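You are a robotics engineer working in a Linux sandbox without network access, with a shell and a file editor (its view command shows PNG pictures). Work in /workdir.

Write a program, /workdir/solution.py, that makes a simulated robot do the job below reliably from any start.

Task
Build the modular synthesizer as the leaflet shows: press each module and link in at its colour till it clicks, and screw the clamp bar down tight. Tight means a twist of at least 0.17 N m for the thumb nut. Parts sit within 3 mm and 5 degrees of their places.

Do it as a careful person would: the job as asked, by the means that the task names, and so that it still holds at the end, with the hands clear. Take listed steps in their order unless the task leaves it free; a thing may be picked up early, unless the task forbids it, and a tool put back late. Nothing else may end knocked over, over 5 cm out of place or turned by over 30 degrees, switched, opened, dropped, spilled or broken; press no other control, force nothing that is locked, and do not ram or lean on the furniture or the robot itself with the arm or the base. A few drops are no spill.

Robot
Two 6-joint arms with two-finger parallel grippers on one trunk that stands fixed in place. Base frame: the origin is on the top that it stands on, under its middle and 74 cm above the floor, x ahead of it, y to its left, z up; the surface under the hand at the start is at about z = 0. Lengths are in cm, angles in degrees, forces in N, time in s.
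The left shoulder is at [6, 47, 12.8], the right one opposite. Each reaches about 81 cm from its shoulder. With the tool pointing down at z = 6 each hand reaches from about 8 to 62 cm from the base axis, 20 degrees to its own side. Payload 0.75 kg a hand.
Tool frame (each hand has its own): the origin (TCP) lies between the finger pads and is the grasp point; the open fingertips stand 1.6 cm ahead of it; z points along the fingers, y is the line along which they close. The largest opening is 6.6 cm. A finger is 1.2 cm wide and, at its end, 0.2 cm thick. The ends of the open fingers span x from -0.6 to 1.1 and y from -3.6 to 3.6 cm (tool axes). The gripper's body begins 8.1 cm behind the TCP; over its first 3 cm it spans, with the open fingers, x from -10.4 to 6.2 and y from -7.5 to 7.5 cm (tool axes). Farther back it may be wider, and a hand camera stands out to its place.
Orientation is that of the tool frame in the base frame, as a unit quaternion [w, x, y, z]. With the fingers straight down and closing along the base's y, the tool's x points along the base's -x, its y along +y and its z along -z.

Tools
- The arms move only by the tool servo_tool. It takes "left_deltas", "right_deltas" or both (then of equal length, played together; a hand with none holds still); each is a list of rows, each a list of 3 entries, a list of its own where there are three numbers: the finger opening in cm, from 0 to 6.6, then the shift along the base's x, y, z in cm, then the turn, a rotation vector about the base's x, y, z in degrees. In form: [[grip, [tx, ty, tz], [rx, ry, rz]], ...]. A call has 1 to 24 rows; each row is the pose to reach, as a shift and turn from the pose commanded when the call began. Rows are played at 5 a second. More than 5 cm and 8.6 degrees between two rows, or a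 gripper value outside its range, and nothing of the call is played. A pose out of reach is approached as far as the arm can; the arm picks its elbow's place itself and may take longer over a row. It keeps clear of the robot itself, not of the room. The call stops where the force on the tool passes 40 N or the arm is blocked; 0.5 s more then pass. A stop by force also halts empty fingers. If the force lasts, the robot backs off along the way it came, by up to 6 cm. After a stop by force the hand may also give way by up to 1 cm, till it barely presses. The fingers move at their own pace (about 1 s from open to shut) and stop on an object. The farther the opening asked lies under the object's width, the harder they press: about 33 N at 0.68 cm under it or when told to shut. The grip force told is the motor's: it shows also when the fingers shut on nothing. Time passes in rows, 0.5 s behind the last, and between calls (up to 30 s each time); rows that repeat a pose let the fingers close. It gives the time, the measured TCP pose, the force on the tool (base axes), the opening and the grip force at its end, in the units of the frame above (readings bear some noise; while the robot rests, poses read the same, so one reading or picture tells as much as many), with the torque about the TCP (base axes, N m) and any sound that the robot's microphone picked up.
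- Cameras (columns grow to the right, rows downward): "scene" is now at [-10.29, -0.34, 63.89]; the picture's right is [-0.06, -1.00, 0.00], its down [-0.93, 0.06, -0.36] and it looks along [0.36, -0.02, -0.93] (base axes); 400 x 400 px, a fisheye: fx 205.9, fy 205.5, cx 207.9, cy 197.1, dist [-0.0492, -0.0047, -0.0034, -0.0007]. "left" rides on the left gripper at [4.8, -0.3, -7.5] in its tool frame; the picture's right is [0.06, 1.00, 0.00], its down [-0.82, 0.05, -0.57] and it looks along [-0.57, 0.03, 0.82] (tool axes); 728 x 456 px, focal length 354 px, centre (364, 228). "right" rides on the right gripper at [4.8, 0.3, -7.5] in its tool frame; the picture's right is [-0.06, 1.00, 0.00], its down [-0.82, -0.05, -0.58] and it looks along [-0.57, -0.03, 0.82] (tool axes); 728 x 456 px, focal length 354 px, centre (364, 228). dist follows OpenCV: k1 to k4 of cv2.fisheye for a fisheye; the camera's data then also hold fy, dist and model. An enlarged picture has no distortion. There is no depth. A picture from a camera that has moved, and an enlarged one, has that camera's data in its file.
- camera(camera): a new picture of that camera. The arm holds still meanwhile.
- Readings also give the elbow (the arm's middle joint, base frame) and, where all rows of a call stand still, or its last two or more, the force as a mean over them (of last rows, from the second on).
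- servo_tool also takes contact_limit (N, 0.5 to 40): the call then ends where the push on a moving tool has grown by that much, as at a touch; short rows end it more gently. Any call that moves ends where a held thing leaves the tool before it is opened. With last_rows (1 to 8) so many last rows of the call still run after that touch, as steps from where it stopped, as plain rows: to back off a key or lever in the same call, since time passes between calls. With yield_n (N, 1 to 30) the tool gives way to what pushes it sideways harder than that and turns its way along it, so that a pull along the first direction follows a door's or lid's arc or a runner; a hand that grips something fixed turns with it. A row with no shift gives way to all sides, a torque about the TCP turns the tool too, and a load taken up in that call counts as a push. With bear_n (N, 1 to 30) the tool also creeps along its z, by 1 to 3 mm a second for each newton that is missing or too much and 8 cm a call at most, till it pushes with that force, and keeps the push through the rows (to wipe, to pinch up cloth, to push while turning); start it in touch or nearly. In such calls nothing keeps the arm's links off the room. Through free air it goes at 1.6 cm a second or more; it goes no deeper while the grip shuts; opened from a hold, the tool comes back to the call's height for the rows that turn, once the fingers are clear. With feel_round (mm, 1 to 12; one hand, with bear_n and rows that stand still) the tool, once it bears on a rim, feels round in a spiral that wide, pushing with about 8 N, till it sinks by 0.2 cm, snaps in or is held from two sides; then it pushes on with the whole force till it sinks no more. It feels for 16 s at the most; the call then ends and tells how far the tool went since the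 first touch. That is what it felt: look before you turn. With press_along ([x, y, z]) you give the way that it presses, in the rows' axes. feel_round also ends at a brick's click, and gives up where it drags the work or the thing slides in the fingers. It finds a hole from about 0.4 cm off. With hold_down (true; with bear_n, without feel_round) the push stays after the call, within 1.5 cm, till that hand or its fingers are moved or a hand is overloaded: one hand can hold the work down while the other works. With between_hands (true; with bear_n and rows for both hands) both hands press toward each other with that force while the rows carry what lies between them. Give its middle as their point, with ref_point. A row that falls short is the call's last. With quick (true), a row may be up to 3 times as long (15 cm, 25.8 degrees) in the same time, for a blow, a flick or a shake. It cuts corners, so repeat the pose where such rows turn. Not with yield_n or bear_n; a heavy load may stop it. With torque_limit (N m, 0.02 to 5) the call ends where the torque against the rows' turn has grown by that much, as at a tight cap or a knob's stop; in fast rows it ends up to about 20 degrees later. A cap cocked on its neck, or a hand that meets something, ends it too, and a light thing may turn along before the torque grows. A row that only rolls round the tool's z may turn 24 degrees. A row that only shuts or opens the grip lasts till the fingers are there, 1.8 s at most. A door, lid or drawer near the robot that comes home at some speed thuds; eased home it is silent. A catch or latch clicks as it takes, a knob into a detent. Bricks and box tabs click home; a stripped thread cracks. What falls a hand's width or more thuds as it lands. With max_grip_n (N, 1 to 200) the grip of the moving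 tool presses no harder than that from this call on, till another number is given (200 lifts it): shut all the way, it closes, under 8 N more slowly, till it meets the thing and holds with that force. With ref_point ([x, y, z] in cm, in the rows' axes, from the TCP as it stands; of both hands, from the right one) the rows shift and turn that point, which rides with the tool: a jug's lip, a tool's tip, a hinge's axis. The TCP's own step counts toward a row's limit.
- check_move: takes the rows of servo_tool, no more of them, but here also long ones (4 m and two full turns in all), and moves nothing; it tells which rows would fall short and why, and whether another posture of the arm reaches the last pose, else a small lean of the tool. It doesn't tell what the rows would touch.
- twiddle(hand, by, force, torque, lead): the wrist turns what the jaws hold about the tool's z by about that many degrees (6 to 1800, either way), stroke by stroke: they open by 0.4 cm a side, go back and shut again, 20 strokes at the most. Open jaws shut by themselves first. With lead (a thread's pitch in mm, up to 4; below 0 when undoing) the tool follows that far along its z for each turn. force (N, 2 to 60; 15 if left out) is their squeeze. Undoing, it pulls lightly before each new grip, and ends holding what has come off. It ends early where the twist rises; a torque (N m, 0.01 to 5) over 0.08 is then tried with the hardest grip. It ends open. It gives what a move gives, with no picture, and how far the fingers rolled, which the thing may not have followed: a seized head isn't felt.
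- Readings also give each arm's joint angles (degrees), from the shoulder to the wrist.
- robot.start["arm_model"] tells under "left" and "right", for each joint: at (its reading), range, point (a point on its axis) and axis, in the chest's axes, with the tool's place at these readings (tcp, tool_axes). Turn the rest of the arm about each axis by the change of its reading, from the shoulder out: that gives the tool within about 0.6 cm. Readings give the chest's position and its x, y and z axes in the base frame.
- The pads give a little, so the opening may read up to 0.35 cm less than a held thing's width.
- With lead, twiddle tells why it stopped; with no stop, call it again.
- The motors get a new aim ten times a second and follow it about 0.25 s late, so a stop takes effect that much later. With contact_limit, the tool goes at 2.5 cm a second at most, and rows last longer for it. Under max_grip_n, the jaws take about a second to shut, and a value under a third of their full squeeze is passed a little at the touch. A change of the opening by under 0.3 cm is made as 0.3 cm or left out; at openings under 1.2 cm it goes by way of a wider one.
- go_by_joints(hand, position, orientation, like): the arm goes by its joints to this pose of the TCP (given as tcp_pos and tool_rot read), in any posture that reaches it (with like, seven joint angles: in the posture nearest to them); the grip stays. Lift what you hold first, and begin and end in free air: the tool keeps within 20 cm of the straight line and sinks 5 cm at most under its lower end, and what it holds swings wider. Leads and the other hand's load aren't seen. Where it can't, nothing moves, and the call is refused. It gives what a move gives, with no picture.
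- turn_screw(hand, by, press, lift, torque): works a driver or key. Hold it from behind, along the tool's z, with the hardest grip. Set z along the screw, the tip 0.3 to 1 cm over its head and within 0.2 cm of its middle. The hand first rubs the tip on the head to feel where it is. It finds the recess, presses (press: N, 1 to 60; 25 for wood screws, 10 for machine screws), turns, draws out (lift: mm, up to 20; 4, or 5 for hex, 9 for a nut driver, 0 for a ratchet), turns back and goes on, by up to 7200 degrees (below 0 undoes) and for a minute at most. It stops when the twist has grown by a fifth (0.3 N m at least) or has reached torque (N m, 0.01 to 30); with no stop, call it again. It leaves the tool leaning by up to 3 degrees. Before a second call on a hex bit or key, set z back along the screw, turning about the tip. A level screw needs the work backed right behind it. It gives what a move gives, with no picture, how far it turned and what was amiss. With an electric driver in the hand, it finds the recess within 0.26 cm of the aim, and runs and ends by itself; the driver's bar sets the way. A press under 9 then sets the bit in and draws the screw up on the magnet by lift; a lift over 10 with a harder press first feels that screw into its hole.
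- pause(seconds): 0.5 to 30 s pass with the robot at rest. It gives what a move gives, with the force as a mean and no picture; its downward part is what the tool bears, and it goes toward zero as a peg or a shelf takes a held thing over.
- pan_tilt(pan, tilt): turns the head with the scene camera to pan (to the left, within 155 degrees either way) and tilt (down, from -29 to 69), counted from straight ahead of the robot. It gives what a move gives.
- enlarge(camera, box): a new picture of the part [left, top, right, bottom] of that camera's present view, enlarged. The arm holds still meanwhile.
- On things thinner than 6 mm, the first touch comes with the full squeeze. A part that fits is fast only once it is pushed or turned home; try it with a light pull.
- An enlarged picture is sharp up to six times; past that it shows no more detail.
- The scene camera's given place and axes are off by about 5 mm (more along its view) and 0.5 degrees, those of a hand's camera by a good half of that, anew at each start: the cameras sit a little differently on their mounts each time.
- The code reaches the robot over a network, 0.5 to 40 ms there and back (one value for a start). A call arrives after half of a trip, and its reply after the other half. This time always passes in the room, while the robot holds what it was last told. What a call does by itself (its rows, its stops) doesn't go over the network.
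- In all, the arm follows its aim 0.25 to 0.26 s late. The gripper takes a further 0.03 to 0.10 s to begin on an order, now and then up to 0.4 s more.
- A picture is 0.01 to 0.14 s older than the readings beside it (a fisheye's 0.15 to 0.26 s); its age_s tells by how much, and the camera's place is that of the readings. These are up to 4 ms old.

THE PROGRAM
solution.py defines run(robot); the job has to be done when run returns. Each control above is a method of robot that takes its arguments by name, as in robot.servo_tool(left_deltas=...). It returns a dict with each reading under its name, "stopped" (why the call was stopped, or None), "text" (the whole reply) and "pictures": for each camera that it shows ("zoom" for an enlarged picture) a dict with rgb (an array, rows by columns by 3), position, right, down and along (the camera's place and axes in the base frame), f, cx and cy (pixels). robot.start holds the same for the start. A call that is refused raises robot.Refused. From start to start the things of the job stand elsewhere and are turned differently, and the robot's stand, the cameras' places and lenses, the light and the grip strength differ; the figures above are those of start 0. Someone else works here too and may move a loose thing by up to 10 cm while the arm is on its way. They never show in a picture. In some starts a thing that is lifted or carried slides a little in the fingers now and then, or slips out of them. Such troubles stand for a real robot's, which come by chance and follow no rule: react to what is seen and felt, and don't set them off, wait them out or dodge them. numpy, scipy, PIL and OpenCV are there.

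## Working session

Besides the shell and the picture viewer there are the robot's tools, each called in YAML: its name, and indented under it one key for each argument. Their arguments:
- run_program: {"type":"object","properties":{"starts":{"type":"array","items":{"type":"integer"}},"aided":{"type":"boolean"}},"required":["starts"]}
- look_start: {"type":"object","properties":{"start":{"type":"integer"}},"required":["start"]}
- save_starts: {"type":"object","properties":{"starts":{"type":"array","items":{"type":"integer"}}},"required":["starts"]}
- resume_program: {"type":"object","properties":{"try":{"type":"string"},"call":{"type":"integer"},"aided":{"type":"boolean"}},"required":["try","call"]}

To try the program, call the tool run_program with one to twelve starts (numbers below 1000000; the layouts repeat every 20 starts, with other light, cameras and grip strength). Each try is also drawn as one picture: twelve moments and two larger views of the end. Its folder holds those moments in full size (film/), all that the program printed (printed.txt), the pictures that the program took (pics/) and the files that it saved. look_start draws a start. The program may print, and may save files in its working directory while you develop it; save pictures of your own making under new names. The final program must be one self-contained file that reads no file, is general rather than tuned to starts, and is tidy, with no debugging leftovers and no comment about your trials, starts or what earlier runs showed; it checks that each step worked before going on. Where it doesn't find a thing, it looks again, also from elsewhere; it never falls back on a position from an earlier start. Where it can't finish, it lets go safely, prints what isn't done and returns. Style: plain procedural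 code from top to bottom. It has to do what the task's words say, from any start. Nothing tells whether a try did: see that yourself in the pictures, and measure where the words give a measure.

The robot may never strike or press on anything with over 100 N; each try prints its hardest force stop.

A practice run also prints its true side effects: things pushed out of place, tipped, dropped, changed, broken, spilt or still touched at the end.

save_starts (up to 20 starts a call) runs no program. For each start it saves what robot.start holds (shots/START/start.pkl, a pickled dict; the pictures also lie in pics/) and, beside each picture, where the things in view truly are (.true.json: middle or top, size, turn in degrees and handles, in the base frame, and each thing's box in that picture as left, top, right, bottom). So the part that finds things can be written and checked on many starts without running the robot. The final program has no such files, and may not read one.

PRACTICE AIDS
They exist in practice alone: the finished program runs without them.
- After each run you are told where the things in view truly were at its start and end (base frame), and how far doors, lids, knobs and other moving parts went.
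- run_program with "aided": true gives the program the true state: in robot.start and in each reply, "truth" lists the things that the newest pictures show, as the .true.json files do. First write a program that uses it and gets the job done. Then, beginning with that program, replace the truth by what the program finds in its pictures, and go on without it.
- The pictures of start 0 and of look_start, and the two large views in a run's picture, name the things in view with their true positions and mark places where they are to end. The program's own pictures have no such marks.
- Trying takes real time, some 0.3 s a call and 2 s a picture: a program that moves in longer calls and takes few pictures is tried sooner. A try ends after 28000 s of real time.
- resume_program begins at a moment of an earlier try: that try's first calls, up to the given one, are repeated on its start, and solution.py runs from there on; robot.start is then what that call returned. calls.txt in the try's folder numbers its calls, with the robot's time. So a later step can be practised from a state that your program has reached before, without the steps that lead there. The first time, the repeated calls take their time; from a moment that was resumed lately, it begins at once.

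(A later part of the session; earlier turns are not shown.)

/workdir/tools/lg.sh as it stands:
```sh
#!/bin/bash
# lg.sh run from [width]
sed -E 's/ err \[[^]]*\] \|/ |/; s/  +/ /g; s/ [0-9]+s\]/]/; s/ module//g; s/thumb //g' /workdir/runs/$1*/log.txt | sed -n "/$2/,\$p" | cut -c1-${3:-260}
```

View /workdir/view/a.png

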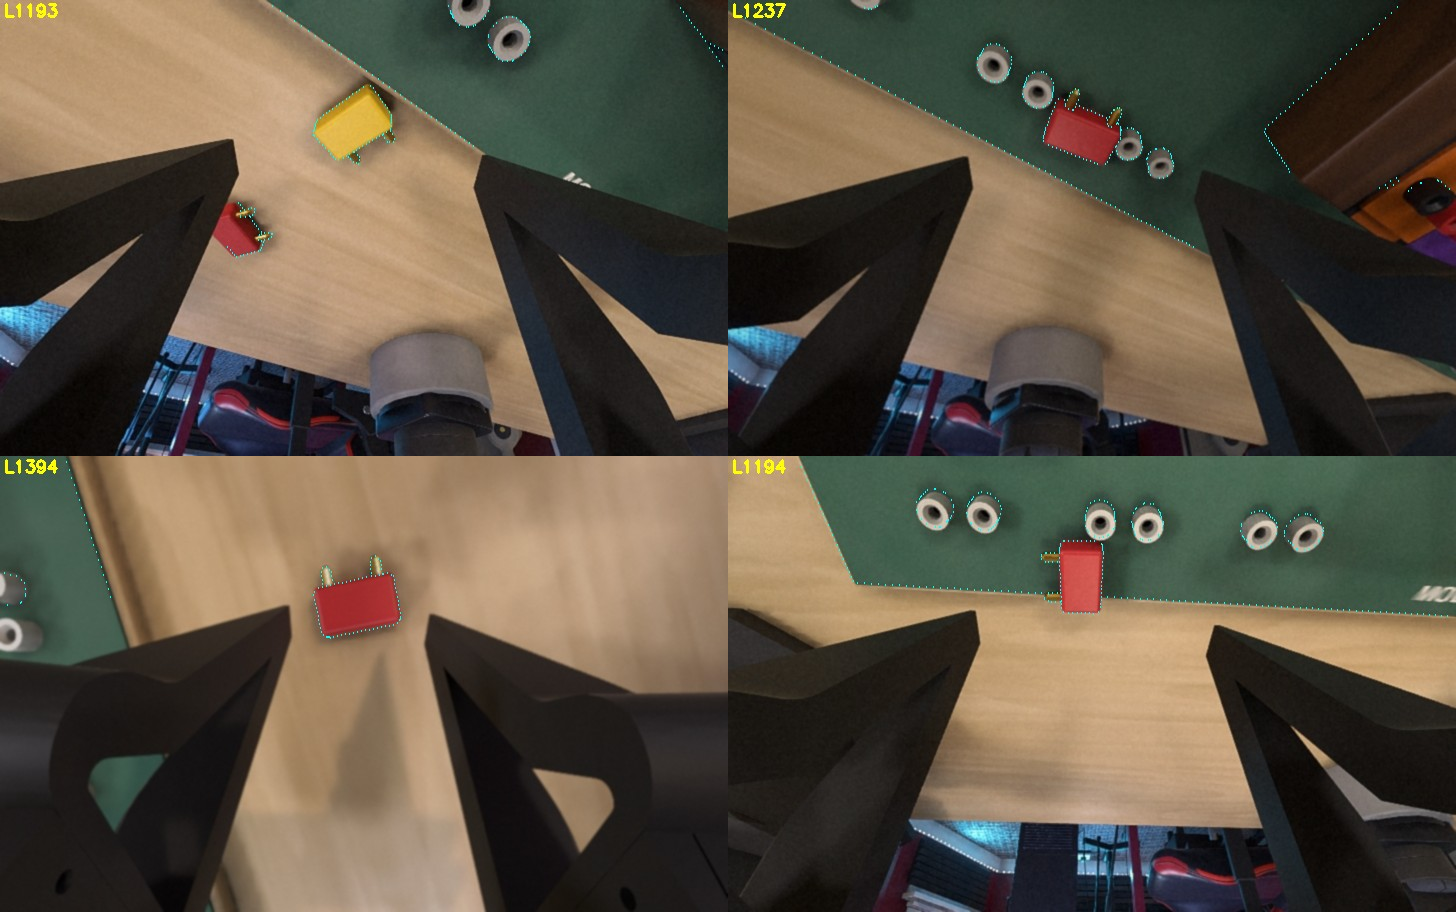

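```bash
cd /workdir && awk -F'[][]' '$2>=1385 && $2<=1410' runs/021_start0/moves.txt | sed -E 's/ +/ /g; s/want \[[^]]*\] //; s/ = \[[^]]*\]//' | cut -c1-330 | head -14; grep -n -B3 -A1 "no way there" runs/021_start0/log.txt | cut -c1-200; tools/lg.sh 021_start3 "fit_part purple" 200 | grep -B4 -m1 MISHAP; cat runs/021*/moves.txt | grep -oE "\['.*" | sed -E 's/[0-9.-]+/N/g' | cut -c1-200 | sort | uniq -c | sort -rn | head
```

```text
[1385] l n3 q [-60.64 27.73 70.02 -4.94 83.81 119.04] left [ 0.03 0.07 0.25 0.06 -0.21 0.27] F [ 1.12 -1.65 -3.95] w 6.59 []
[1386] l n11 q [-71.07 -4.12 124.21 -12.28 67.07 140.98] left [-0.63 0.48 0.92 -0.16 0.07 -0.27] F [ 2.4 -7.3 -0.7] w 6.59 []
[1388] l n3 q [-71.19 -4.44 124.6 -12.46 66.79 140.96] left [ 0.12 0.32 -0.39 0.18 0.27 0.01] F [ 2.47 -4.67 -1.23] w 4.0 []
[1393] l n51 q [-62.77 -23.78 157.54 -48.71 28.42 -95.42] left [ 0.12 -0.63 2.07 -2.7 -2.7 -12.6 ] F [ 2.6 -5.3 -3.2] w 4.0 ["left hand out of reach, approached as far as the arm can: row 1 (row 1: the arm would meet the robot's body; short by 0.3 cm and 5.0 degrees)"]
[1395] l n5 q [-62.75 -23.78 157.57 -48.75 28.41 -95.36] left [ -1.49 -1.49 2.99 -3.23 -4.8 -12.71] F [ 2.1 -5.7 -1.3] w 4.0 ["left hand out of reach, approached as far as the arm can: row 1 (row 1: the arm would meet the robot's body; short by 0.3 cm and 3.0 degrees)"]
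[1396] l n5 q [-62.75 -23.76 157.58 -48.8 28.39 -95.3 ] left [ -1.49 -1.51 2.98 -3.18 -4.78 -12.76] F [ 2.3 -5. -2.4] w 4.0 ["left hand out of reach, approached as far as the arm can: row 1 (row 1: the arm would meet the robot's body; short by 0.3 cm and 4.0 degrees)"]
[1397] l n5 q [-62.77 -23.81 157.62 -48.85 28.35 -95.34] left [ -1.47 -1.47 2.93 -3.14 -4.75 -12.72] F [ 2. -4.4 -2.7] w 4.0 ["left hand out of reach, approached as far as the arm can: row 1 (row 1: the arm would meet the robot's body; short by 0.4 cm and 4.0 degrees)"]
[1398] l n5 q [-62.75 -23.8 157.65 -48.89 28.35 -95.28] left [ -1.49 -1.47 2.91 -3.1 -4.74 -12.78] F [ 2.7 -4.5 -2. ] w 4.0 ["left hand out of reach, approached as far as the arm can: row 1 (row 1: the arm would meet the robot's body; short by 0.4 cm and 4.0 degrees)"]
[1399] l n5 q [-62.67 -23.78 157.66 -48.95 28.37 -95.15] left [ -1.57 -1.49 2.9 -3.04 -4.76 -12.92] F [ 2.9 -4.5 -2.4] w 4.0 ["left hand out of reach, approached as far as the arm can: row 1 (row 1: the arm would meet the robot's body; short by 0.4 cm and 4.0 degrees)"]
[1400] l n5 q [-62.67 -23.78 157.66 -48.95 28.37 -95.15] left [ -1.57 -1.49 2.9 -3.04 -4.76 -12.92] F [ 2. -4.5 -2.2] w 4.0 ["left hand out of reach, approached as far as the arm can: row 1 (row 1: the arm would meet the robot's body; short by 0.5 cm and 4.0 degrees)"]
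[1403] l n12 q [132.74 -32.16 118.2 -83.78 125.64 112.22] left [-97.78 4.48 -15.7 79.12 -19.03 -78.12] F [ 4.6 -1.6 -4.3] w 4.0 []
[1410] l n3 q [132.7 -31.97 118.1 -83.86 125.85 112.33] left [ 0.04 -0.19 0.1 0.08 -0.22 -0.11] F [ 3.29 -1.19 -3.04] w 6.59 []
269-[644 853s]       look left True err [-1.49  0.63 -0.62  3.93 -1.26 -0.51  0.6  -0.98 -0.11] | case 95/0.40 err [ 1.   -0.56 -1.18] tilt 0/0; left thumb nut 66/0.70 err [ 0.89 -0.72  0.24] tilt 1/0
270-[648 856s]       look left True err [-1.45  0.65 -0.57  3.58 -1.14 -0.37  0.69 -1.   -0.1 ] | case 105/0.52 err [ 0.99 -0.55 -1.18] tilt 0/0; left thumb nut 62/0.71 err [ 0.87 -0.71  0.23] tilt 2/
271-[653 861s]       look left True err [-1.42  0.65 -0.55  3.32 -1.05 -0.23  0.75 -1.03 -0.09] | case 88/0.41 err [ 1.01 -0.52 -1.18] tilt 0/0; left thumb nut 47/0.83 err [ 0.92 -0.75  0.27] tilt 2/1
272:[653 861s]   left thumb nut: it found no way there; nothing moved
273-[653 861s]   recover 
[116] look left True | case 76/0.78 err [ 0.15 0.57 -1.19] tilt 0/0; purple 235/0.94 err [0.14 0.58 0.05] tilt 1/0; white 132/0.42 err [0.15 0.66 0.11] tilt 87/86; yellow link 12/1.00 err [0.1 0.64 0.
[121] look left True | case 80/0.74 err [ 0.17 0.57 -1.19] tilt 0/0; purple 219/0.93 err [0.15 0.57 0.02] tilt 0/0; white 130/0.38 err [0.15 0.66 0.11] tilt 87/86; yellow link 13/1.00 err [0.1 0.64 0.
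[126] look left True | case 99/0.66 err [ 0.2 0.56 -1.19] tilt 0/0; white 120/0.47 err [0.15 0.66 0.11] tilt 87/86; red link 17/0.88 err [0.19 0.77 0. ] tilt 89/90; purple 189/0.86 err [0.13 0.55 0.02
[126] insert left 
[126] MISHAP the left hand can't reach that far
     38 ['heard: snap']
      2 ['stopped in row N (left hand): the held thing left the tool; the commanded pose is now the measured one']
```

```bash
cd /workdir; ls; wc -l dev/*.py; cat build.sh
```

```text
__pycache__
build.sh
dev
old
pics
runs
shots
solution.py
start0
tools
view
  134 dev/a2_parts.py
  160 dev/a_geom.py
  223 dev/b_see.py
   55 dev/c_kin.py
  224 dev/d_find.py
  196 dev/e_move.py
  200 dev/f_look.py
  150 dev/g_plan.py
  124 dev/h2_fasten.py
  131 dev/h_handle.py
  151 dev/i_job.py
  136 dev/z_debug.py
 1884 total
#!/bin/bash
cd /workdir
F="dev/a_geom.py dev/a2_parts.py $(ls dev/[b-h]_*.py) dev/h2_fasten.py dev/i_job.py"
if [ "$1" = final ]; then cat $F > solution.py; else cat $F $1 dev/z_debug.py > solution.py; fi
python3 -m py_compile solution.py && wc -l solution.py
```

```bash
cd /workdir; cat dev/e_move.py
```

```text
# ---------------------------------------------------------------- moving

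OPEN = 6.6
ROWS = 12
STIFFNESS = np.array([50, 260, 230, 30, 70, 11])  # of the joints, in N m a radian
BODY_SKIN = cloud(HAND_BODY, 1.6)
FINGER_SKIN = np.concatenate([points[(points[:, 2] > low) & (points[:, 2] <= high)]
                              for low, high, spacing in ((0.3, 2, 0.15), (-1.5, 0.3, 0.4), (-9, -1.5, 1.1))
                              for points in [cloud(finger_solids(FINGER, 0.02), spacing)]])


class Mishap(Exception):
    """A step that didn't work out and has to be begun anew."""


def take(world, reply):
    """Note the readings of a reply."""
    for arm in world.arms:
        if f"{arm.name}_tcp_pos" in reply:
            read = shift(*reply[f"{arm.name}_tcp_pos"])
            read[:3, :3] = Rotation.from_quat(np.roll(reply[f"{arm.name}_tool_rot"], -1)).as_matrix()
            arm.joints, arm.width = solve(arm, read), reply[f"{arm.name}_width"]
            arm.force = np.array(reply.get(f"{arm.name}_mean force") or reply[f"{arm.name}_contact_force"])
            arm.torque, arm.pose = np.array(reply[f"{arm.name}_ft_torque"]), pose_at(arm, arm.joints)
            if arm.load:
                arm.load.pose = arm.pose @ arm.carried
    heard = reply.get("text", "").partition("heard:")[2].split("\n")[0]
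    world.popped |= "pop" in heard
    world.clicked = "click" in heard or "snap" in heard or (world.clicked and "pop" not in heard)
    return reply


def play(world, arm, path, touching=False, ease=1.0):
    """Lead the joints through these angles, each ahead by its friction; tells why the arm was stopped, if it was.

    The command keeps its lead over the aim. Afterwards the aim follows the readings, unless the arm is touching something.
    """
    for first in range(0, len(path), ROWS):
        steps, last, way, start = [np.zeros(6)], arm.aim, arm.way, forward(arm, arm.command)
        for joints in path[first:first + ROWS]:
            moving = (np.abs(joints - last) > 0.06) & (ease > 0)
            arm.way, last = np.where(moving, np.sign(joints - last), arm.way), np.where(moving, joints, last)
            command = arm.command + joints - arm.aim + ease * (arm.way - way) * friction(arm, joints)
            step = gap(start, forward(arm, command))
            too_long = size((step - steps[-1])[:3]) > 4.8 or size((step - steps[-1])[3:]) > 8.2
            steps += [(steps[-1] + step) / 2, step] if too_long else [step]
        rows = [[float(arm.grip), step[:3].tolist(), step[3:].tolist()] for step in steps[1:]]
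        reply = take(world, world.robot.servo_tool(**{f"{arm.name}_deltas": rows}))
        if reply["stopped"]:
            arm.aim, arm.command, arm.way = arm.joints, arm.joints, np.zeros(6)
            return reply["stopped"]
        trust = 0.0 if touching else 0.7 if len(path) < 4 else 1.0
        arm.aim, arm.command = joints + trust * (arm.joints - joints), command
    return None


def renew_command(world, arm):
    """A stop leaves the commanded pose uncertain; ordering it outright makes it known again."""
    pose = forward(arm, arm.command)
    take(world, world.robot.go_by_joints(hand=arm.name, position=pose[:3, 3].tolist(), like=np.insert(arm.command, 2, 0).tolist(),
                                         orientation=np.roll(Rotation.from_matrix(pose[:3, :3]).as_quat(), 1).tolist()))
    arm.aim = arm.joints


def slacken(world, arm):
    """Take back the command's lead for friction, so that the arm doesn't pull at what the fingers hold."""
    goal = arm.aim
    arm.aim, arm.way = goal + arm.way * friction(arm, goal), np.zeros(6)
    play(world, arm, [goal], touching=True, ease=0.0)


def friction(arm, joints):
    """By how many degrees each joint trails its command; the shoulder's share grows with the arm's reach."""
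    reach = size((links(arm, joints)[4][:3, 3] - arm.shoulder)[:2])
    return np.array([0.22, 0.014 * reach, 0.22, 0.12, 0.15, 0.2])


def divide(arm, corners, stride):
    """Steps from one set of joint angles to the next, over which the tool goes about a stride and turns little."""
    path = []
    for start, end in zip(corners, corners[1:]):
        poses = [forward(arm, start + (end - start) * share) for share in np.linspace(0, 1, 9)]
        steps = np.array([gap(*pair) for pair in zip(poses, poses[1:])])
        count = 8 * max(np.linalg.norm(steps[:, :3], axis=1).max() / stride, np.linalg.norm(steps[:, 3:], axis=1).max() / 6)
        path += list(np.linspace(start, end, int(count) + 2)[1:])
    return path


def straight(world, arm, goal, stride=1.2, **options):
    """Move the tool along a line."""
    start = pose_at(arm, arm.aim)
    step = gap(start, goal)
    count = int(max(size(step[:3]) / stride, size(step[3:]) / 5)) + 1
    path = [joints_for(arm, moved(start, step * (k + 1) / count)) for k in range(count)]
    if not np.isfinite(strain(np.array(path), -3)).all():
        raise Mishap(f"the {arm.name} hand can't reach that far")
    return play(world, arm, path + path[-1:], **options)


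def off_by(arm, goal):
    """How far the fingertips are from a goal; the height counts by half, and a degree like 0.7 mm."""
    step = gap(arm.pose, goal)
    return max(size(step[:2]), abs(step[2]) / 2, 0.07 * size(step[3:]))


def settle(world, arm, goal, within_cm=0.1, tries=6):
    """Move along a line through free air and correct till the readings agree."""
    for attempt in range(tries):
        if off_by(arm, goal) < within_cm:
            return
        if straight(world, arm, goal, ease=0.8 ** attempt):
            raise Mishap(f"the {arm.name} hand was stopped")
    if off_by(arm, goal) > 0.5:
        raise Mishap(f"the {arm.name} hand didn't get there")


def lower(world, arm, tool, start, end, firmly_under=-np.inf, enough=-np.inf):
    """Sink from one height over a tool pose to another, or till something holds the tool up; tells the height reached."""
    for height in np.linspace(start, end, int((start - end) / 0.35) + 2)[1:]:
        stopped = straight(world, arm, shift(z=height) @ tool, touching=True)
        reached = arm.pose[2, 3] - tool[2, 3]
        pushing = arm.force[2] > (12.0 if reached < firmly_under else 7.5)
        if stopped or reached < enough or reached - height > (0.35 if pushing else 1.3):
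            break
    if reached > height:
        straight(world, arm, shift(z=reached) @ tool, touching=True, ease=0.0)
    return reached


def bear_down(world, arm, tool, force):
    """Aim the soft joints so far past a tool pose that they push straight down with this force."""
    joints = joints_for(arm, shift(z=arm.pose[2, 3] - tool[2, 3]) @ tool)
    torques = np.degrees(jacobian(arm, joints)[2]) / 100 * -force
    return play(world, arm, [joints + np.degrees(torques / STIFFNESS)] * 2, touching=True, ease=0.0)


def fingers(world, arm, opening, touching=False):
    arm.grip = float(np.clip(opening, 0, OPEN))
    play(world, arm, [arm.aim] * 3, touching)


def hand_skin(width):
    """Points on the hand at this opening, and the distance that each should keep."""
    points = np.concatenate([FINGER_SKIN + np.sign(FINGER_SKIN) * (0, width / 2, 0), BODY_SKIN])
    return points, 0.08 + 0.06 * np.linalg.norm(np.maximum(np.abs(points - (0, 0, 1.6)) - (1, width / 2 + 0.5, 1), 0), axis=1)


def load_skin(arm):
    """The same for a hand together with what it holds."""
    points, margins = hand_skin(arm.width)
    return np.concatenate([points, apply(arm.carried, arm.load.skin)]), np.append(margins, [0.2] * len(arm.load.skin))


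def room(things, arm, pose, skin):
    """By how much the hand and the forearm keep more than their distance from these things."""
    frames = links(arm, solve(arm, pose))
    points = np.concatenate([apply(pose, skin[0]), np.linspace(frames[2][:3, 3], frames[4][:3, 3], 8)])
    return (clearance(things, points, 6.0) - np.append(skin[1], [5.0] * 8)).min()


def travel(world, arm, goal):
    """Take the hand, with what it holds, to a pose by a way that keeps clear of everything."""
    things, start, end = standing(world), arm.aim, joints_for(arm, goal)
    if not np.isfinite(strain(end, -3)):
        raise Mishap(f"the {arm.name} hand can't reach that far")
    skin = load_skin(arm) if arm.load else hand_skin(max(arm.width, arm.grip))
    ends = [room(things, arm, pose_at(arm, joints), skin) for joints in (start, end)]
    best = (-np.inf, None)
    for up, tuck in ((0, 0), (8, 0), (16, 6), (14, 22), (28, 14), (36, 36), (52, 50)):
        lift = np.array([0, -up, tuck, 0, 0, 0])
        corners = [start, np.clip(start + lift, LOW, HIGH), np.clip(end + lift, LOW, HIGH), end] if up else [start, end]
        path = divide(arm, corners, 3.0)
        due = np.minimum(np.minimum(ends[0] + 0.5 * np.arange(len(path)), ends[1] + 0.5 * np.arange(len(path))[::-1]), 2.5)
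        rooms = np.array([room(things, arm, pose_at(arm, joints), skin) for joints in path])
        best = max(best, ((rooms - due).min(), path, rooms.min()), key=lambda entry: entry[0])
        if best[0] > -0.1:
            break
    if best[2] < min(*ends, 0) - 0.3:
        raise Mishap(f"no clear way for the {arm.name} hand")
    if play(world, arm, best[1] + best[1][-1:]):
        raise Mishap(f"the {arm.name} hand was stopped on its way")


def park(world, arm, x=24):
    """Take a hand aside, out of the other's way and out of the head camera's view."""
    goal = shift(x, 1.22 * arm.shoulder[1], 30) @ DOWN
    if off_by(arm, goal) > 3:
        travel(world, arm, goal)


def call_up(world, arm):
    """Only one hand works at a time."""
    for other in world.arms:
        if other is not arm:
            park(world, other)
```

```bash
cd /workdir; cat dev/g_plan.py; cat dev/c_kin.py
```

```text
# ---------------------------------------------------------------- planning grasps

STAND_OFF = 3.0
SIDE_ROOM = 1.0
MOVE_COST = 3.0
# kind: how far above its seat a part is let go, and how far it has to be lifted to come clear
LET_GO = {"module": 1.4, "link": 0.4, "nut": 0.7, "bar": 0.15}
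HOVER = {"module": 2.6, "link": 0.9, "nut": 1.3, "bar": 2.9}
LIFT = {"module": 4.0, "link": 2.5, "nut": 2.5, "bar": 3.5}
# kind: how much wider than the part the fingers open at its seat
LET_GO_ROOM = {"module": 0.5, "link": 0.3, "nut": 0.5, "bar": 0.5}


def holds_about(centre, across, width, leans, depths, cost=0.0, inward=-UP, offset=0.25):
    """Ways to pinch a part across an axis, leaning about that axis, with the tips at these depths past a centre."""
    holds, across = [], np.array(across, float)
    for lean, depth, side in itertools.product(leans, depths, (1, -1)):
        pose, along = shift(*centre), turn(*across * lean)[:3, :3] @ inward
        pose[:3, :3] = np.column_stack([np.cross(across * side, along), across * side, along])
        holds.append(SimpleNamespace(pose=pose @ shift(-offset, 0, depth - 1.6), width=width, lean=lean,
                                     cost=cost + 1.5 * (depths[0] - depth)))
    return holds


def either_way(*angles):
    return sorted({sign * a for a in angles for sign in (-1, 1)})


X, Y = np.eye(3)[:2]
HOLDS = {
    "module": (holds_about((0, 0, 1.9), X, 1.2, either_way(0, 15, 30), (1.05,))
               + holds_about((0, 0, 1.9), Y, 3.0, either_way(0, 20, 32, 40, 48, 58, 70, 82), (0.9,), 0.2)
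               + [hold for inward in (X, -X) for hold in
                  holds_about((0, -2.8, -1.6), UP, 3.7, either_way(0, 20), (0.3,), 1.2, inward)]),
    "link": (holds_about((0, 0, 1.0), Y, 1.22, (0, 20, 45, 70), (0.5,))
             + holds_about((0, 0, 0.85), X, 3.0, (0, 20, 32, 40, 48, 58), (0.4, 0.17, -0.05, -0.28), 0.2)
             + holds_about((0, 0, 0.85), X, 3.0, (72, 90, 110, 130, 160), (0.4, 0.17, 0.0), 0.2)),
    "nut": (holds_about((0, 0, 1.03), Y, 2.5, (0,), (0.6, 0.3), offset=0.0)
            + holds_about((0, 0, 1.03), Y, 2.5, (22, 35, 45, 55, 90), (0.5, 0.3), 0.2)
            + holds_about((0, 0, 0.75), Y, 2.5, (125, 135, 145, 160, 180), (0.5, 0.3, 0.15), 0.2)),
    "bar": [hold for x in either_way(0, 2.5, 5) for hold in
            holds_about((x, 0, 0.45), Y, 1.4, either_way(0, 15, 30), (0.3,), 0.2 * abs(x))],
}


def open_stops(world, part):
    """Poses in which a part can be set down on the way: level, clear of other things and spread over the table."""
    others, stops = standing(world, part)[1:], []
    spots = np.array([(x, y, floor(world, (x, y, 0))) for x in np.arange(11, 41, 2.0) for y in np.arange(-38, 38.1, 2.0)])
    space = clearance(others[1:], spots + (0, 0, 1.2), 9.0)
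    rests = {"module": (0, 1, 2), "nut": (0, 2)}.get(part.kind, (0,))
    for rest, yaw in itertools.product([RESTS[part.kind][k] for k in rests], range(0, 360, 30)):
        if part.kind == "nut" and rest[2, 2] > 0.99 and yaw:
            continue
        skin, chosen = apply(resting(part, rest, yaw, (0, 0, 0)), part.skin), []
        outer = skin[ConvexHull(skin[:, :2]).vertices]
        corners = np.concatenate([outer[:, :2] + 0.8 * unit(outer[:, :2]), np.full((len(outer), 1), 0.3)], axis=1)
        for index in np.argsort(np.abs(spots[:, 1]) / 30 - np.minimum(space, 4 + part.span / 3), kind="stable"):
            spot = spots[index]
            if len(chosen) >= 14 or space[index] < 2.5:
                break
            if any(size(spot - other) < 4 + abs(spot[1]) / 4 for other in chosen):
                continue
            below = clearance([world.table, world.board], corners + spot)
            if np.ptp(below) < 0.05 and clearance(others[1:], skin + spot).min() > 1.2:
                chosen.append(spot)
        stops += [resting(part, rest, yaw, spot) for spot in chosen]
    return stops


def hand_poses(part, pose):
    """Tool poses for each hold and each look-alike turn of a part."""
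    return pose @ np.array(ALIKE[part.kind])[None] @ np.array([hold.pose for hold in HOLDS[part.kind]])[:, None]


def rough_costs(world, part, pose):
    """For each arm, hold and look-alike turn: the cost of holding a part there, things in the way aside."""
    tools = hand_poses(part, pose)
    lean = np.degrees(np.arccos(np.clip(-tools[..., 2, 2], -1, 1)))
    corners = np.concatenate([corners for _, corners in HAND_BODY] + [block((-0.3, 0.9), both(1.5), (1.6,))])
    lowest = (tools[..., 2:3, :3] @ corners.T).min((-1, -2)) + tools[..., 2, 3]
    fine = (lean < 62) & (lowest > floor(world, pose[:3, 3]) + 0.05)
    costs = np.full((len(world.arms),) + fine.shape, np.inf)
    for arm, cost in zip(world.arms, costs):
        tool = tools[fine]
        steps = (tool, tool @ shift(z=-STAND_OFF), shift(z=LIFT[part.kind]) @ tool)
        cost[fine] = np.max([strain(joints_for(arm, step), 3) for step in steps], axis=0) + 0.6 * (lean[fine] / 45) ** 2
    return costs + np.array([hold.cost for hold in HOLDS[part.kind]])[:, None] / 2


def tightness(things, arm, tool, width):
    """A cost for how near the hand comes to things at a grasp and on its way there; endless if too near."""
    skin = hand_skin(width)
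    least = room(things, arm, tool, skin)
    if least < 0 or room(things, arm, tool @ shift(z=-STAND_OFF), skin) < 0:
        return np.inf
    body = room(things, arm, tool, (skin[0][-len(BODY_SKIN):], skin[1][-len(BODY_SKIN):]))
    return 0.8 * max(0.0, 1 - body) + (0.0 if room(things, arm, shift(z=2) @ tool, skin) > 0 else np.inf)


def suits_seat(part, hold):
    """A nut is brought to its stud by a hand that stands over it, ready to turn it."""
    return part.kind != "nut" or hold.lean == 0


def plan(world, part, goal, barred=()):
    """The cheapest chain of moves to the goal, each an arm, a hold, the pose taken from and the pose brought to."""
    things, holds, stops = standing(world, part), HOLDS[part.kind], [part.pose, goal]
    costs = np.array([rough_costs(world, part, pose) for pose in stops])
    costs[1][:, [not suits_seat(part, hold) for hold in holds]] = np.inf
    for arm, hold in barred:
        costs[0, arm, hold] += 1.5
    checked, best = set(), costs.min(-1).reshape(2, -1)
    while True:
        chains, reach, back = [], np.where(np.arange(len(stops)) == 0, 0.0, np.inf), []
        for count in range(1, 5):
            taken = reach[:, None] + best
            put = taken.min(0) + best + MOVE_COST
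            back.append((taken.argmin(0), put.argmin(1)))
            reach = put.min(1)
            chains.append((reach[1], count))
            reach[:2] = np.inf
        total, count = min(chains)
        if len(stops) == 2 and total > 2 * MOVE_COST + 1:
            stops += open_stops(world, part)
            costs = np.concatenate([costs] + [rough_costs(world, part, pose)[None] for pose in stops[2:]])
            best = costs.min(-1).reshape(len(stops), -1)
            if len(stops) > 2:
                continue
        if not np.isfinite(total):
            return None
        moves, end, sound = [], 1, True
        for sources, keys in back[count - 1::-1]:
            key = keys[end]
            arm, hold = divmod(key, len(holds))
            poses = []
            for stop in (sources[key], end):
                twin = costs[stop, arm, hold].argmin()
                poses.append(stops[stop] @ ALIKE[part.kind][twin])
                if sound and (stop, key, twin) not in checked:
                    checked.add((stop, key, twin))
                    width = holds[hold].width + (LET_GO_ROOM[part.kind] if stop == 1 else SIDE_ROOM)
                    extra = tightness(things, world.arms[arm], poses[-1] @ holds[hold].pose, width)
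                    costs[stop, arm, hold, twin] += extra
                    best[stop, key], sound = costs[stop, arm, hold].min(), extra == 0
            moves.insert(0, SimpleNamespace(arm=world.arms[arm], hold=holds[hold], key=(arm, hold), start=poses[0], end=poses[1]))
            end = sources[key]
        if sound:
            return moves

# ---------------------------------------------------------------- the arms' kinematics

DOWN = turn(y=180)
ELBOW, FOREARM, WRIST = (5.955, 0.0, 30.0), 30.0, 19.98
AXES = (2, 1, 1, 2, 1, 2)
LOW = np.array([-168.0, -98.0, 20.0, -168.0, 10.0, -169.0])
HIGH = np.array([168.0, 65.0, 173.0, 168.0, 121.0, 169.0])


def links(arm, joints):
    """Poses of the six joints, each turning about its z or y, and last of the tool."""
    steps = (shift(*arm.shoulder) @ turn(z=joints[0]), turn(y=joints[1]), shift(*ELBOW) @ turn(y=joints[2]),
             shift(z=FOREARM) @ turn(z=joints[3]), turn(y=joints[4]), turn(z=joints[5]), shift(z=WRIST))
    return list(itertools.accumulate(steps, np.matmul))


def forward(arm, joints):
    return links(arm, joints)[-1]


def jacobian(arm, joints):
    """How the tool shifts and turns for a degree of each joint."""
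    *frames, tool = links(arm, joints)
    return np.column_stack([np.append(np.radians(np.cross(frame[:3, axis], tool[:3, 3] - frame[:3, 3])), frame[:3, axis])
                            for frame, axis in zip(frames, AXES)])


def solve(arm, poses):
    """Joint angles for one or many tool poses, with the elbow up; out of reach the elbow's lies under its limit."""
    x, y, z = np.moveaxis(poses[..., :3, 3] - WRIST * poses[..., :3, 2] - arm.shoulder, -1, 0)
    upper, bend = size(ELBOW), np.arctan2(ELBOW[0], ELBOW[2])
    fold = np.arccos(np.clip((x * x + y * y + z * z - upper ** 2 - FOREARM ** 2) / (2 * upper * FOREARM), -1, 1))
    lift = np.arctan2(np.hypot(x, y), z) - np.arctan2(FOREARM * np.sin(fold), upper + FOREARM * np.cos(fold))
    waist, pitch = np.arctan2(y, x), lift + fold
    side = np.stack([-np.sin(waist), np.cos(waist), 0 * waist], -1)
    along = np.stack([np.cos(waist) * np.sin(pitch), np.sin(waist) * np.sin(pitch), np.cos(pitch)], -1)
    rest = np.stack([np.cross(side, along), side, along], -2) @ poses[..., :3, :3]
    return np.degrees(np.stack([waist, lift - bend, fold + bend, np.arctan2(rest[..., 1, 2], rest[..., 0, 2]),
                                np.arccos(np.clip(rest[..., 2, 2], -1, 1)), np.arctan2(rest[..., 2, 1], -rest[..., 2, 0])], -1))


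def pose_at(arm, joints):
    """Where the tool truly is at these readings; the arm's errors are six joint offsets and a shift."""
    return shift(*arm.errors[6:]) @ forward(arm, joints + arm.errors[:6])


def joints_for(arm, poses):
    return solve(arm, shift(*-arm.errors[6:]) @ poses) - arm.errors[:6]


def strain(joints, spare=0.0):
    """A cost that rises toward the joints' limits and is endless where less than spare is left."""
    left = np.minimum(joints - LOW, HIGH - joints).min(-1)
    return np.where(left < spare, np.inf, (np.maximum(25 - left, 0) / 25) ** 2)
```

```bash
cd /workdir; cat dev/h_handle.py dev/i_job.py
```

```text
# ---------------------------------------------------------------- picking up and putting down

# kind: a part that stops this far above its place has caught on an edge; from this height on it is in far enough
CAUGHT = {"module": 1.0, "link": 0.12, "nut": 0.3, "bar": 0.45}
ENOUGH = {"module": 0.0, "link": 0.05, "nut": -0.3, "bar": -0.15}
# Shifts for further tries: along the hand camera's view, where it judges worst, and across it.
ASIDE = ((0, 0), (0, 0), (0.18, 0), (-0.18, 0), (0, 0.18), (0, -0.18), (0.36, 0), (-0.36, 0),
         (0.2, 0.2), (-0.2, -0.2), (0.2, -0.2), (-0.2, 0.2), (0.55, 0), (-0.55, 0))


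def holding(arm):
    return arm.hold.width - 0.45 < arm.width < arm.hold.width + 0.3


def sight(world, arm, thing):
    """Look, and make sure that the hand's load is still in it and that a thing is where it was."""
    look(world, arm, thing)
    if arm.load and not (holding(arm) and arm.load.match + 0.3 * arm.load.likeness > 0.5):
        raise Mishap("it has slipped in the fingers")
    if thing and thing.sighted > 25 and thing.match < 0.35:
        raise Mishap(f"the {thing.name} isn't where it was")


def home_in(world, arm, thing, goal):
    """Bring the tool to goal(), a pose that depends on what the camera sees, till a look confirms it."""
    for _ in range(4):
        sight(world, arm, thing)
        if off_by(arm, goal()) < 0.15:
            return
        settle(world, arm, goal())


def centred(carried, hold):
    """Closing fingers turn a part square to their pads and push it to the middle."""
    due = inverse(hold.pose)
    return moved(due, gap(due, carried) * (1, 0, 1, 0, 1, 0))


def pick(world, part, move):
    arm, part.pose = move.arm, move.start
    arm.hold, before = move.hold, move.hold.pose @ shift(z=-STAND_OFF)
    call_up(world, arm)
    fingers(world, arm, arm.hold.width + SIDE_ROOM)
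    travel(world, arm, part.pose @ before)
    home_in(world, arm, part, lambda: part.pose @ before)
    straight(world, arm, part.pose @ arm.hold.pose @ shift(z=-0.5))
    settle(world, arm, part.pose @ arm.hold.pose, 0.1, 3)
    fingers(world, arm, 0)
    if not holding(arm):
        raise Mishap("the fingers missed it")
    arm.load, arm.carried, arm.origin = part, centred(inverse(arm.pose) @ part.pose, arm.hold), arm.pose
    straight(world, arm, shift(z=LIFT[part.kind]) @ arm.pose)
    sight(world, arm, None)


def let_go(world, arm, play_cm=0.5):
    """Open the fingers just enough and draw them away."""
    arm.load = None
    if arm.grip < arm.width - 0.2:
        fingers(world, arm, arm.width + play_cm + 0.12, touching=True)
    straight(world, arm, arm.pose @ shift(z=-STAND_OFF))


def set_down(world, arm, tool):
    """Lay the load on the table, with the hand at about this pose."""
    travel(world, arm, shift(z=3.5) @ tool)
    settle(world, arm, shift(z=1.5) @ tool, 0.3)
    lower(world, arm, tool, 1.5, -0.5)
    let_go(world, arm)


def put_back(world, arm):
    """Lay the load down as it was taken, at the nearest free place."""
    things, skin = standing(world), hand_skin(arm.width + SIDE_ROOM)
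    for step in sorted(itertools.product(range(-21, 22, 3), repeat=2), key=size):
        tool = shift(*step) @ arm.origin
        points = apply(tool @ arm.carried, arm.load.skin)
        floors = [floor(world, point) for point in points[ConvexHull(points[:, :2]).vertices]]
        drop = floors[0] - points[:, 2].min()
        tool, points = shift(z=drop) @ tool, points + drop * UP
        if (np.ptp(floors) == 0 and points[:, 0].min() > 4 and clearance(things[2:], points).min() > 1.0
                and clearance(things[:2], points).min() > -0.1 and room(things, arm, shift(z=0.4) @ tool, skin) > 0
                and all(np.isfinite(strain(joints_for(arm, shift(z=z) @ tool), 1)) for z in (0, 3.5))):
            return set_down(world, arm, tool)
    set_down(world, arm, arm.origin)


def insert(world, arm, place):
    """Lower the load into a place in the case; where it catches on an edge, lift it and try a little aside."""
    def tool(height):
        return shift(z=height) @ world.case.pose @ place @ inverse(arm.carried)

    kind = arm.load.kind
    travel(world, arm, tool(LIFT[kind] + 2))
    home_in(world, arm, world.case, lambda: tool(LIFT[kind]))
    for aside in ASIDE:
        if room(standing(world), arm, tool(0.3), hand_skin(arm.width)) < -0.2:
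            raise Mishap("it sits askew in the fingers")
        settle(world, arm, tool(HOVER[kind]), 0.3)
        home_in(world, arm, world.case, lambda: tool(HOVER[kind]))
        ahead = turn(z=heading((arm.pose @ arm.mount)[:3, 2]))
        aim = shift(*apply(ahead, (*aside, 0)) - misjudged(world, arm)) @ tool(0)
        settle(world, arm, shift(z=HOVER[kind] - 0.25) @ aim, 0.07, 4)
        world.clicked = False
        if lower(world, arm, aim, HOVER[kind] - 0.25, -0.5, 1.6 * CAUGHT[kind], ENOUGH[kind]) < CAUGHT[kind]:
            return
    raise Mishap("it won't go in")


def carry(world, part, tried):
    """Bring a part into its seat, by way of other places where it has to be taken anew; the hand keeps hold."""
    for _ in range(6):
        locate(world, part)
        moves = plan(world, part, world.case.pose @ shift(z=LET_GO[part.kind]) @ part.seat, tried)
        if not moves:
            raise Mishap("no hand can take it as it lies")
        arm, end, place = moves[0].arm, moves[0].end, inverse(world.case.pose) @ moves[0].end
        tried.append(moves[0].key)
        pick(world, part, moves[0])
        if len(moves) > 1:
            set_down(world, arm, end @ inverse(arm.carried))
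            continue
        if part.kind == "nut":
            renew_command(world, arm)
            tool = end @ arm.hold.pose
            place = place @ turn(z=joints_for(arm, tool)[5] - turning_range(world, arm, tool)[0])
        part.arm = arm
        return insert(world, arm, place)
    raise Mishap("it keeps lying awkwardly")


# ---------------------------------------------------------------- the job


def connect(robot):
    """The robot, the things that stand fixed and the parts, whose places aren't known yet."""
    world = SimpleNamespace(robot=robot, arms=[], clutter=[], clicked=False, popped=False,
                            head=SimpleNamespace(tint=np.ones(3)))
    for name in ("left", "right"):
        shoulder = np.add(robot.start["chest position"], robot.start["arm_model"][name]["point"][1])
        world.arms.append(SimpleNamespace(name=name, shoulder=shoulder, errors=np.zeros(9), doubt=np.diag(ERRORS_AT_START ** 2),
                                          way=np.zeros(6), grip=OPEN, load=None, tint=np.ones(3)))
    take(world, robot.start)
    for arm in world.arms:
        arm.aim = arm.looked_at = arm.joints
        arm.command = solve(arm, shift(*arm.pose[:3, 3] + 0.6 * UP) @ DOWN)
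        arm.mount = inverse(arm.pose) @ camera_pose(robot.start["pictures"][arm.name])
    world.table = new_thing("table", "table", [("table", block((-15, 62), both(72), (-20, 0)))], np.eye(4))
    world.stand = new_thing("stand", "stand", stand_solids(), np.eye(4))
    world.board = new_thing("board", "board", board_solids())
    world.leaflet = new_thing("leaflet", "leaflet", leaflet_solids())
    world.case = new_thing("case", "case", case_solids())
    world.parts = [world.case]
    seats = ([(f"{colour} module", "module", module_solids(colour), shift((bay - 1.5) * PITCH))
              for bay, colour in enumerate(MODULES)]
             + [("clamp bar", "bar", bar_solids(), shift(0, STUD_Y, PANEL))]
             + [(f"{side} thumb nut", "nut", nut_solids(), shift(x, STUD_Y, PANEL + BAR_HEIGHT))
                for side, x in zip(("left", "right"), both(STUD_X))]
             + [(f"{colour} link", "link", link_solids(colour), shift((1 - place) * PITCH, JACK_ROW, JACK_TOP))
                for place, colour in enumerate(LINKS)])
    for name, kind, solids, seat in seats:
        world.parts.append(new_thing(name, kind, solids))
        world.parts[-1].seat = seat
    return world


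def get_bearings(world):
    """Find everything from the head, then let each hand learn where it truly is."""
    for arm in world.arms:
        play(world, arm, divide(arm, [arm.joints, np.clip(arm.joints + (0, -14, 10, 0, 0, 0), LOW, HIGH)], 3.0))
    aim_head(world, 0, 62)
    view = survey(world)
    if not find_board(world, view):
        raise Mishap("the board can't be found")
    for kinds in (("case",), ("bar",), ("module",), ("link", "nut")):
        if "link" in kinds:
            find_clutter(world, view)
        for part in sorted(world.parts, key=lambda part: "white" in part.name):
            if part.kind in kinds:
                find_part(world, view, part)
    for arm in world.arms:
        for x in (9, 6, 13):
            call_up(world, arm)
            travel(world, arm, shift(x, 0.47 * arm.shoulder[1], 18) @ DOWN)
            if find_mount(world, arm):
                break
        for distance, skip in ((30, 0), (22, 3)):
            look_at(world, middle(world.case) + 2 * UP, distance, skip, [arm])


def in_seat(world, part):
    """Whether a close look shows a part in its seat, be it not yet home."""
    known, part.pose = part.pose, world.case.pose @ shift(z=LET_GO[part.kind] / 2) @ part.seat
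    view = look_at(world, middle(part), 13 + 0.5 * part.span)
    for height in (LET_GO[part.kind], 0):
        part.pose = world.case.pose @ shift(z=height) @ part.seat
        fit([view], standing(world), [part], [(part, doubt_of(part))])
        tell_ends(world, view, part)
        merit(world, view, part)
        miss = gap(world.case.pose @ part.seat, part.pose)
        if seen_well(part) and size(miss[:2]) < 0.4 and miss[2] < LET_GO[part.kind] + 0.25 and size(miss[3:]) < 10:
            return True
    part.pose = known
    return False


def recover(world):
    """After a mishap: draw back, look over the table anew and lay down what a hand still holds."""
    for arm in world.arms:
        if arm.load and not holding(arm):
            arm.load.pose, arm.load = None, None
        if arm.load and room(standing(world), arm, arm.pose, load_skin(arm)) < 1.0:
            straight(world, arm, shift(z=LIFT[arm.load.kind]) @ arm.pose)
        elif not arm.load and room(standing(world), arm, arm.pose, hand_skin(arm.width)) < 1.0:
            let_go(world, arm)
    review(world, survey(world))
    for arm in world.arms:
        if arm.load:
            put_back(world, arm)


def fit_part(world, part):
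    """Bring a part to its seat and fasten it there, beginning anew after a mishap; tells whether that worked."""
    tried, placed, world.clicked = [], part.was_home, False
    for attempt in range(8):
        try:
            if attempt:
                recover(world)
            if not (placed and in_seat(world, part)):
                placed = part.was_home = False
                carry(world, part, tried)
                placed = True
                if part.kind == "nut":
                    start_thread(world, part)
                let_go(world, part.arm, LET_GO_ROOM[part.kind])
            if part.kind == "nut":
                screw(world, part)
            elif part.kind == "bar":
                confirm(world, part.arm, part)
            else:
                press(world, part)
            return True
        except (Mishap, world.robot.Refused) as trouble:
            print(f"{part.name}: {trouble}")
    return False


def mark(world, part, fitted):
    """A fitted part counts as one with the case."""
    part.fitted, part.was_home, part.pose = fitted, True, world.case.pose @ part.seat
    world.case.solids = case_solids() + [(colour, apply(other.seat, corners)) for other in world.parts if other.fitted
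                                         for colour, corners in other.solids if colour != "tin"]
    world.case.shape = shape(world.case.solids)


def assemble(world):
    """Fit the parts in the leaflet's order; after a pop, those of the same kind are pressed home once more."""
    for _ in range(3 * len(world.parts)):
        part = next((part for part in world.parts[1:] if not part.fitted), None)
        if part is None:
            return
        if not fit_part(world, part):
            return recover(world)
        for other in world.parts:
            if world.popped and other.fitted and other.kind == part.kind != "nut":
                mark(world, other, False)
        mark(world, part, True)
        world.popped = False


def run(robot):
    world = connect(robot)
    try:
        get_bearings(world)
        assemble(world)
        for arm in world.arms:
            park(world, arm)
    except (Mishap, robot.Refused) as trouble:
        print(f"Stopped: {trouble}")
    left = [part.name for part in world.parts[1:] if not part.fitted]
    print("Not done: " + ", ".join(left) if left else "All parts are fitted.")
```

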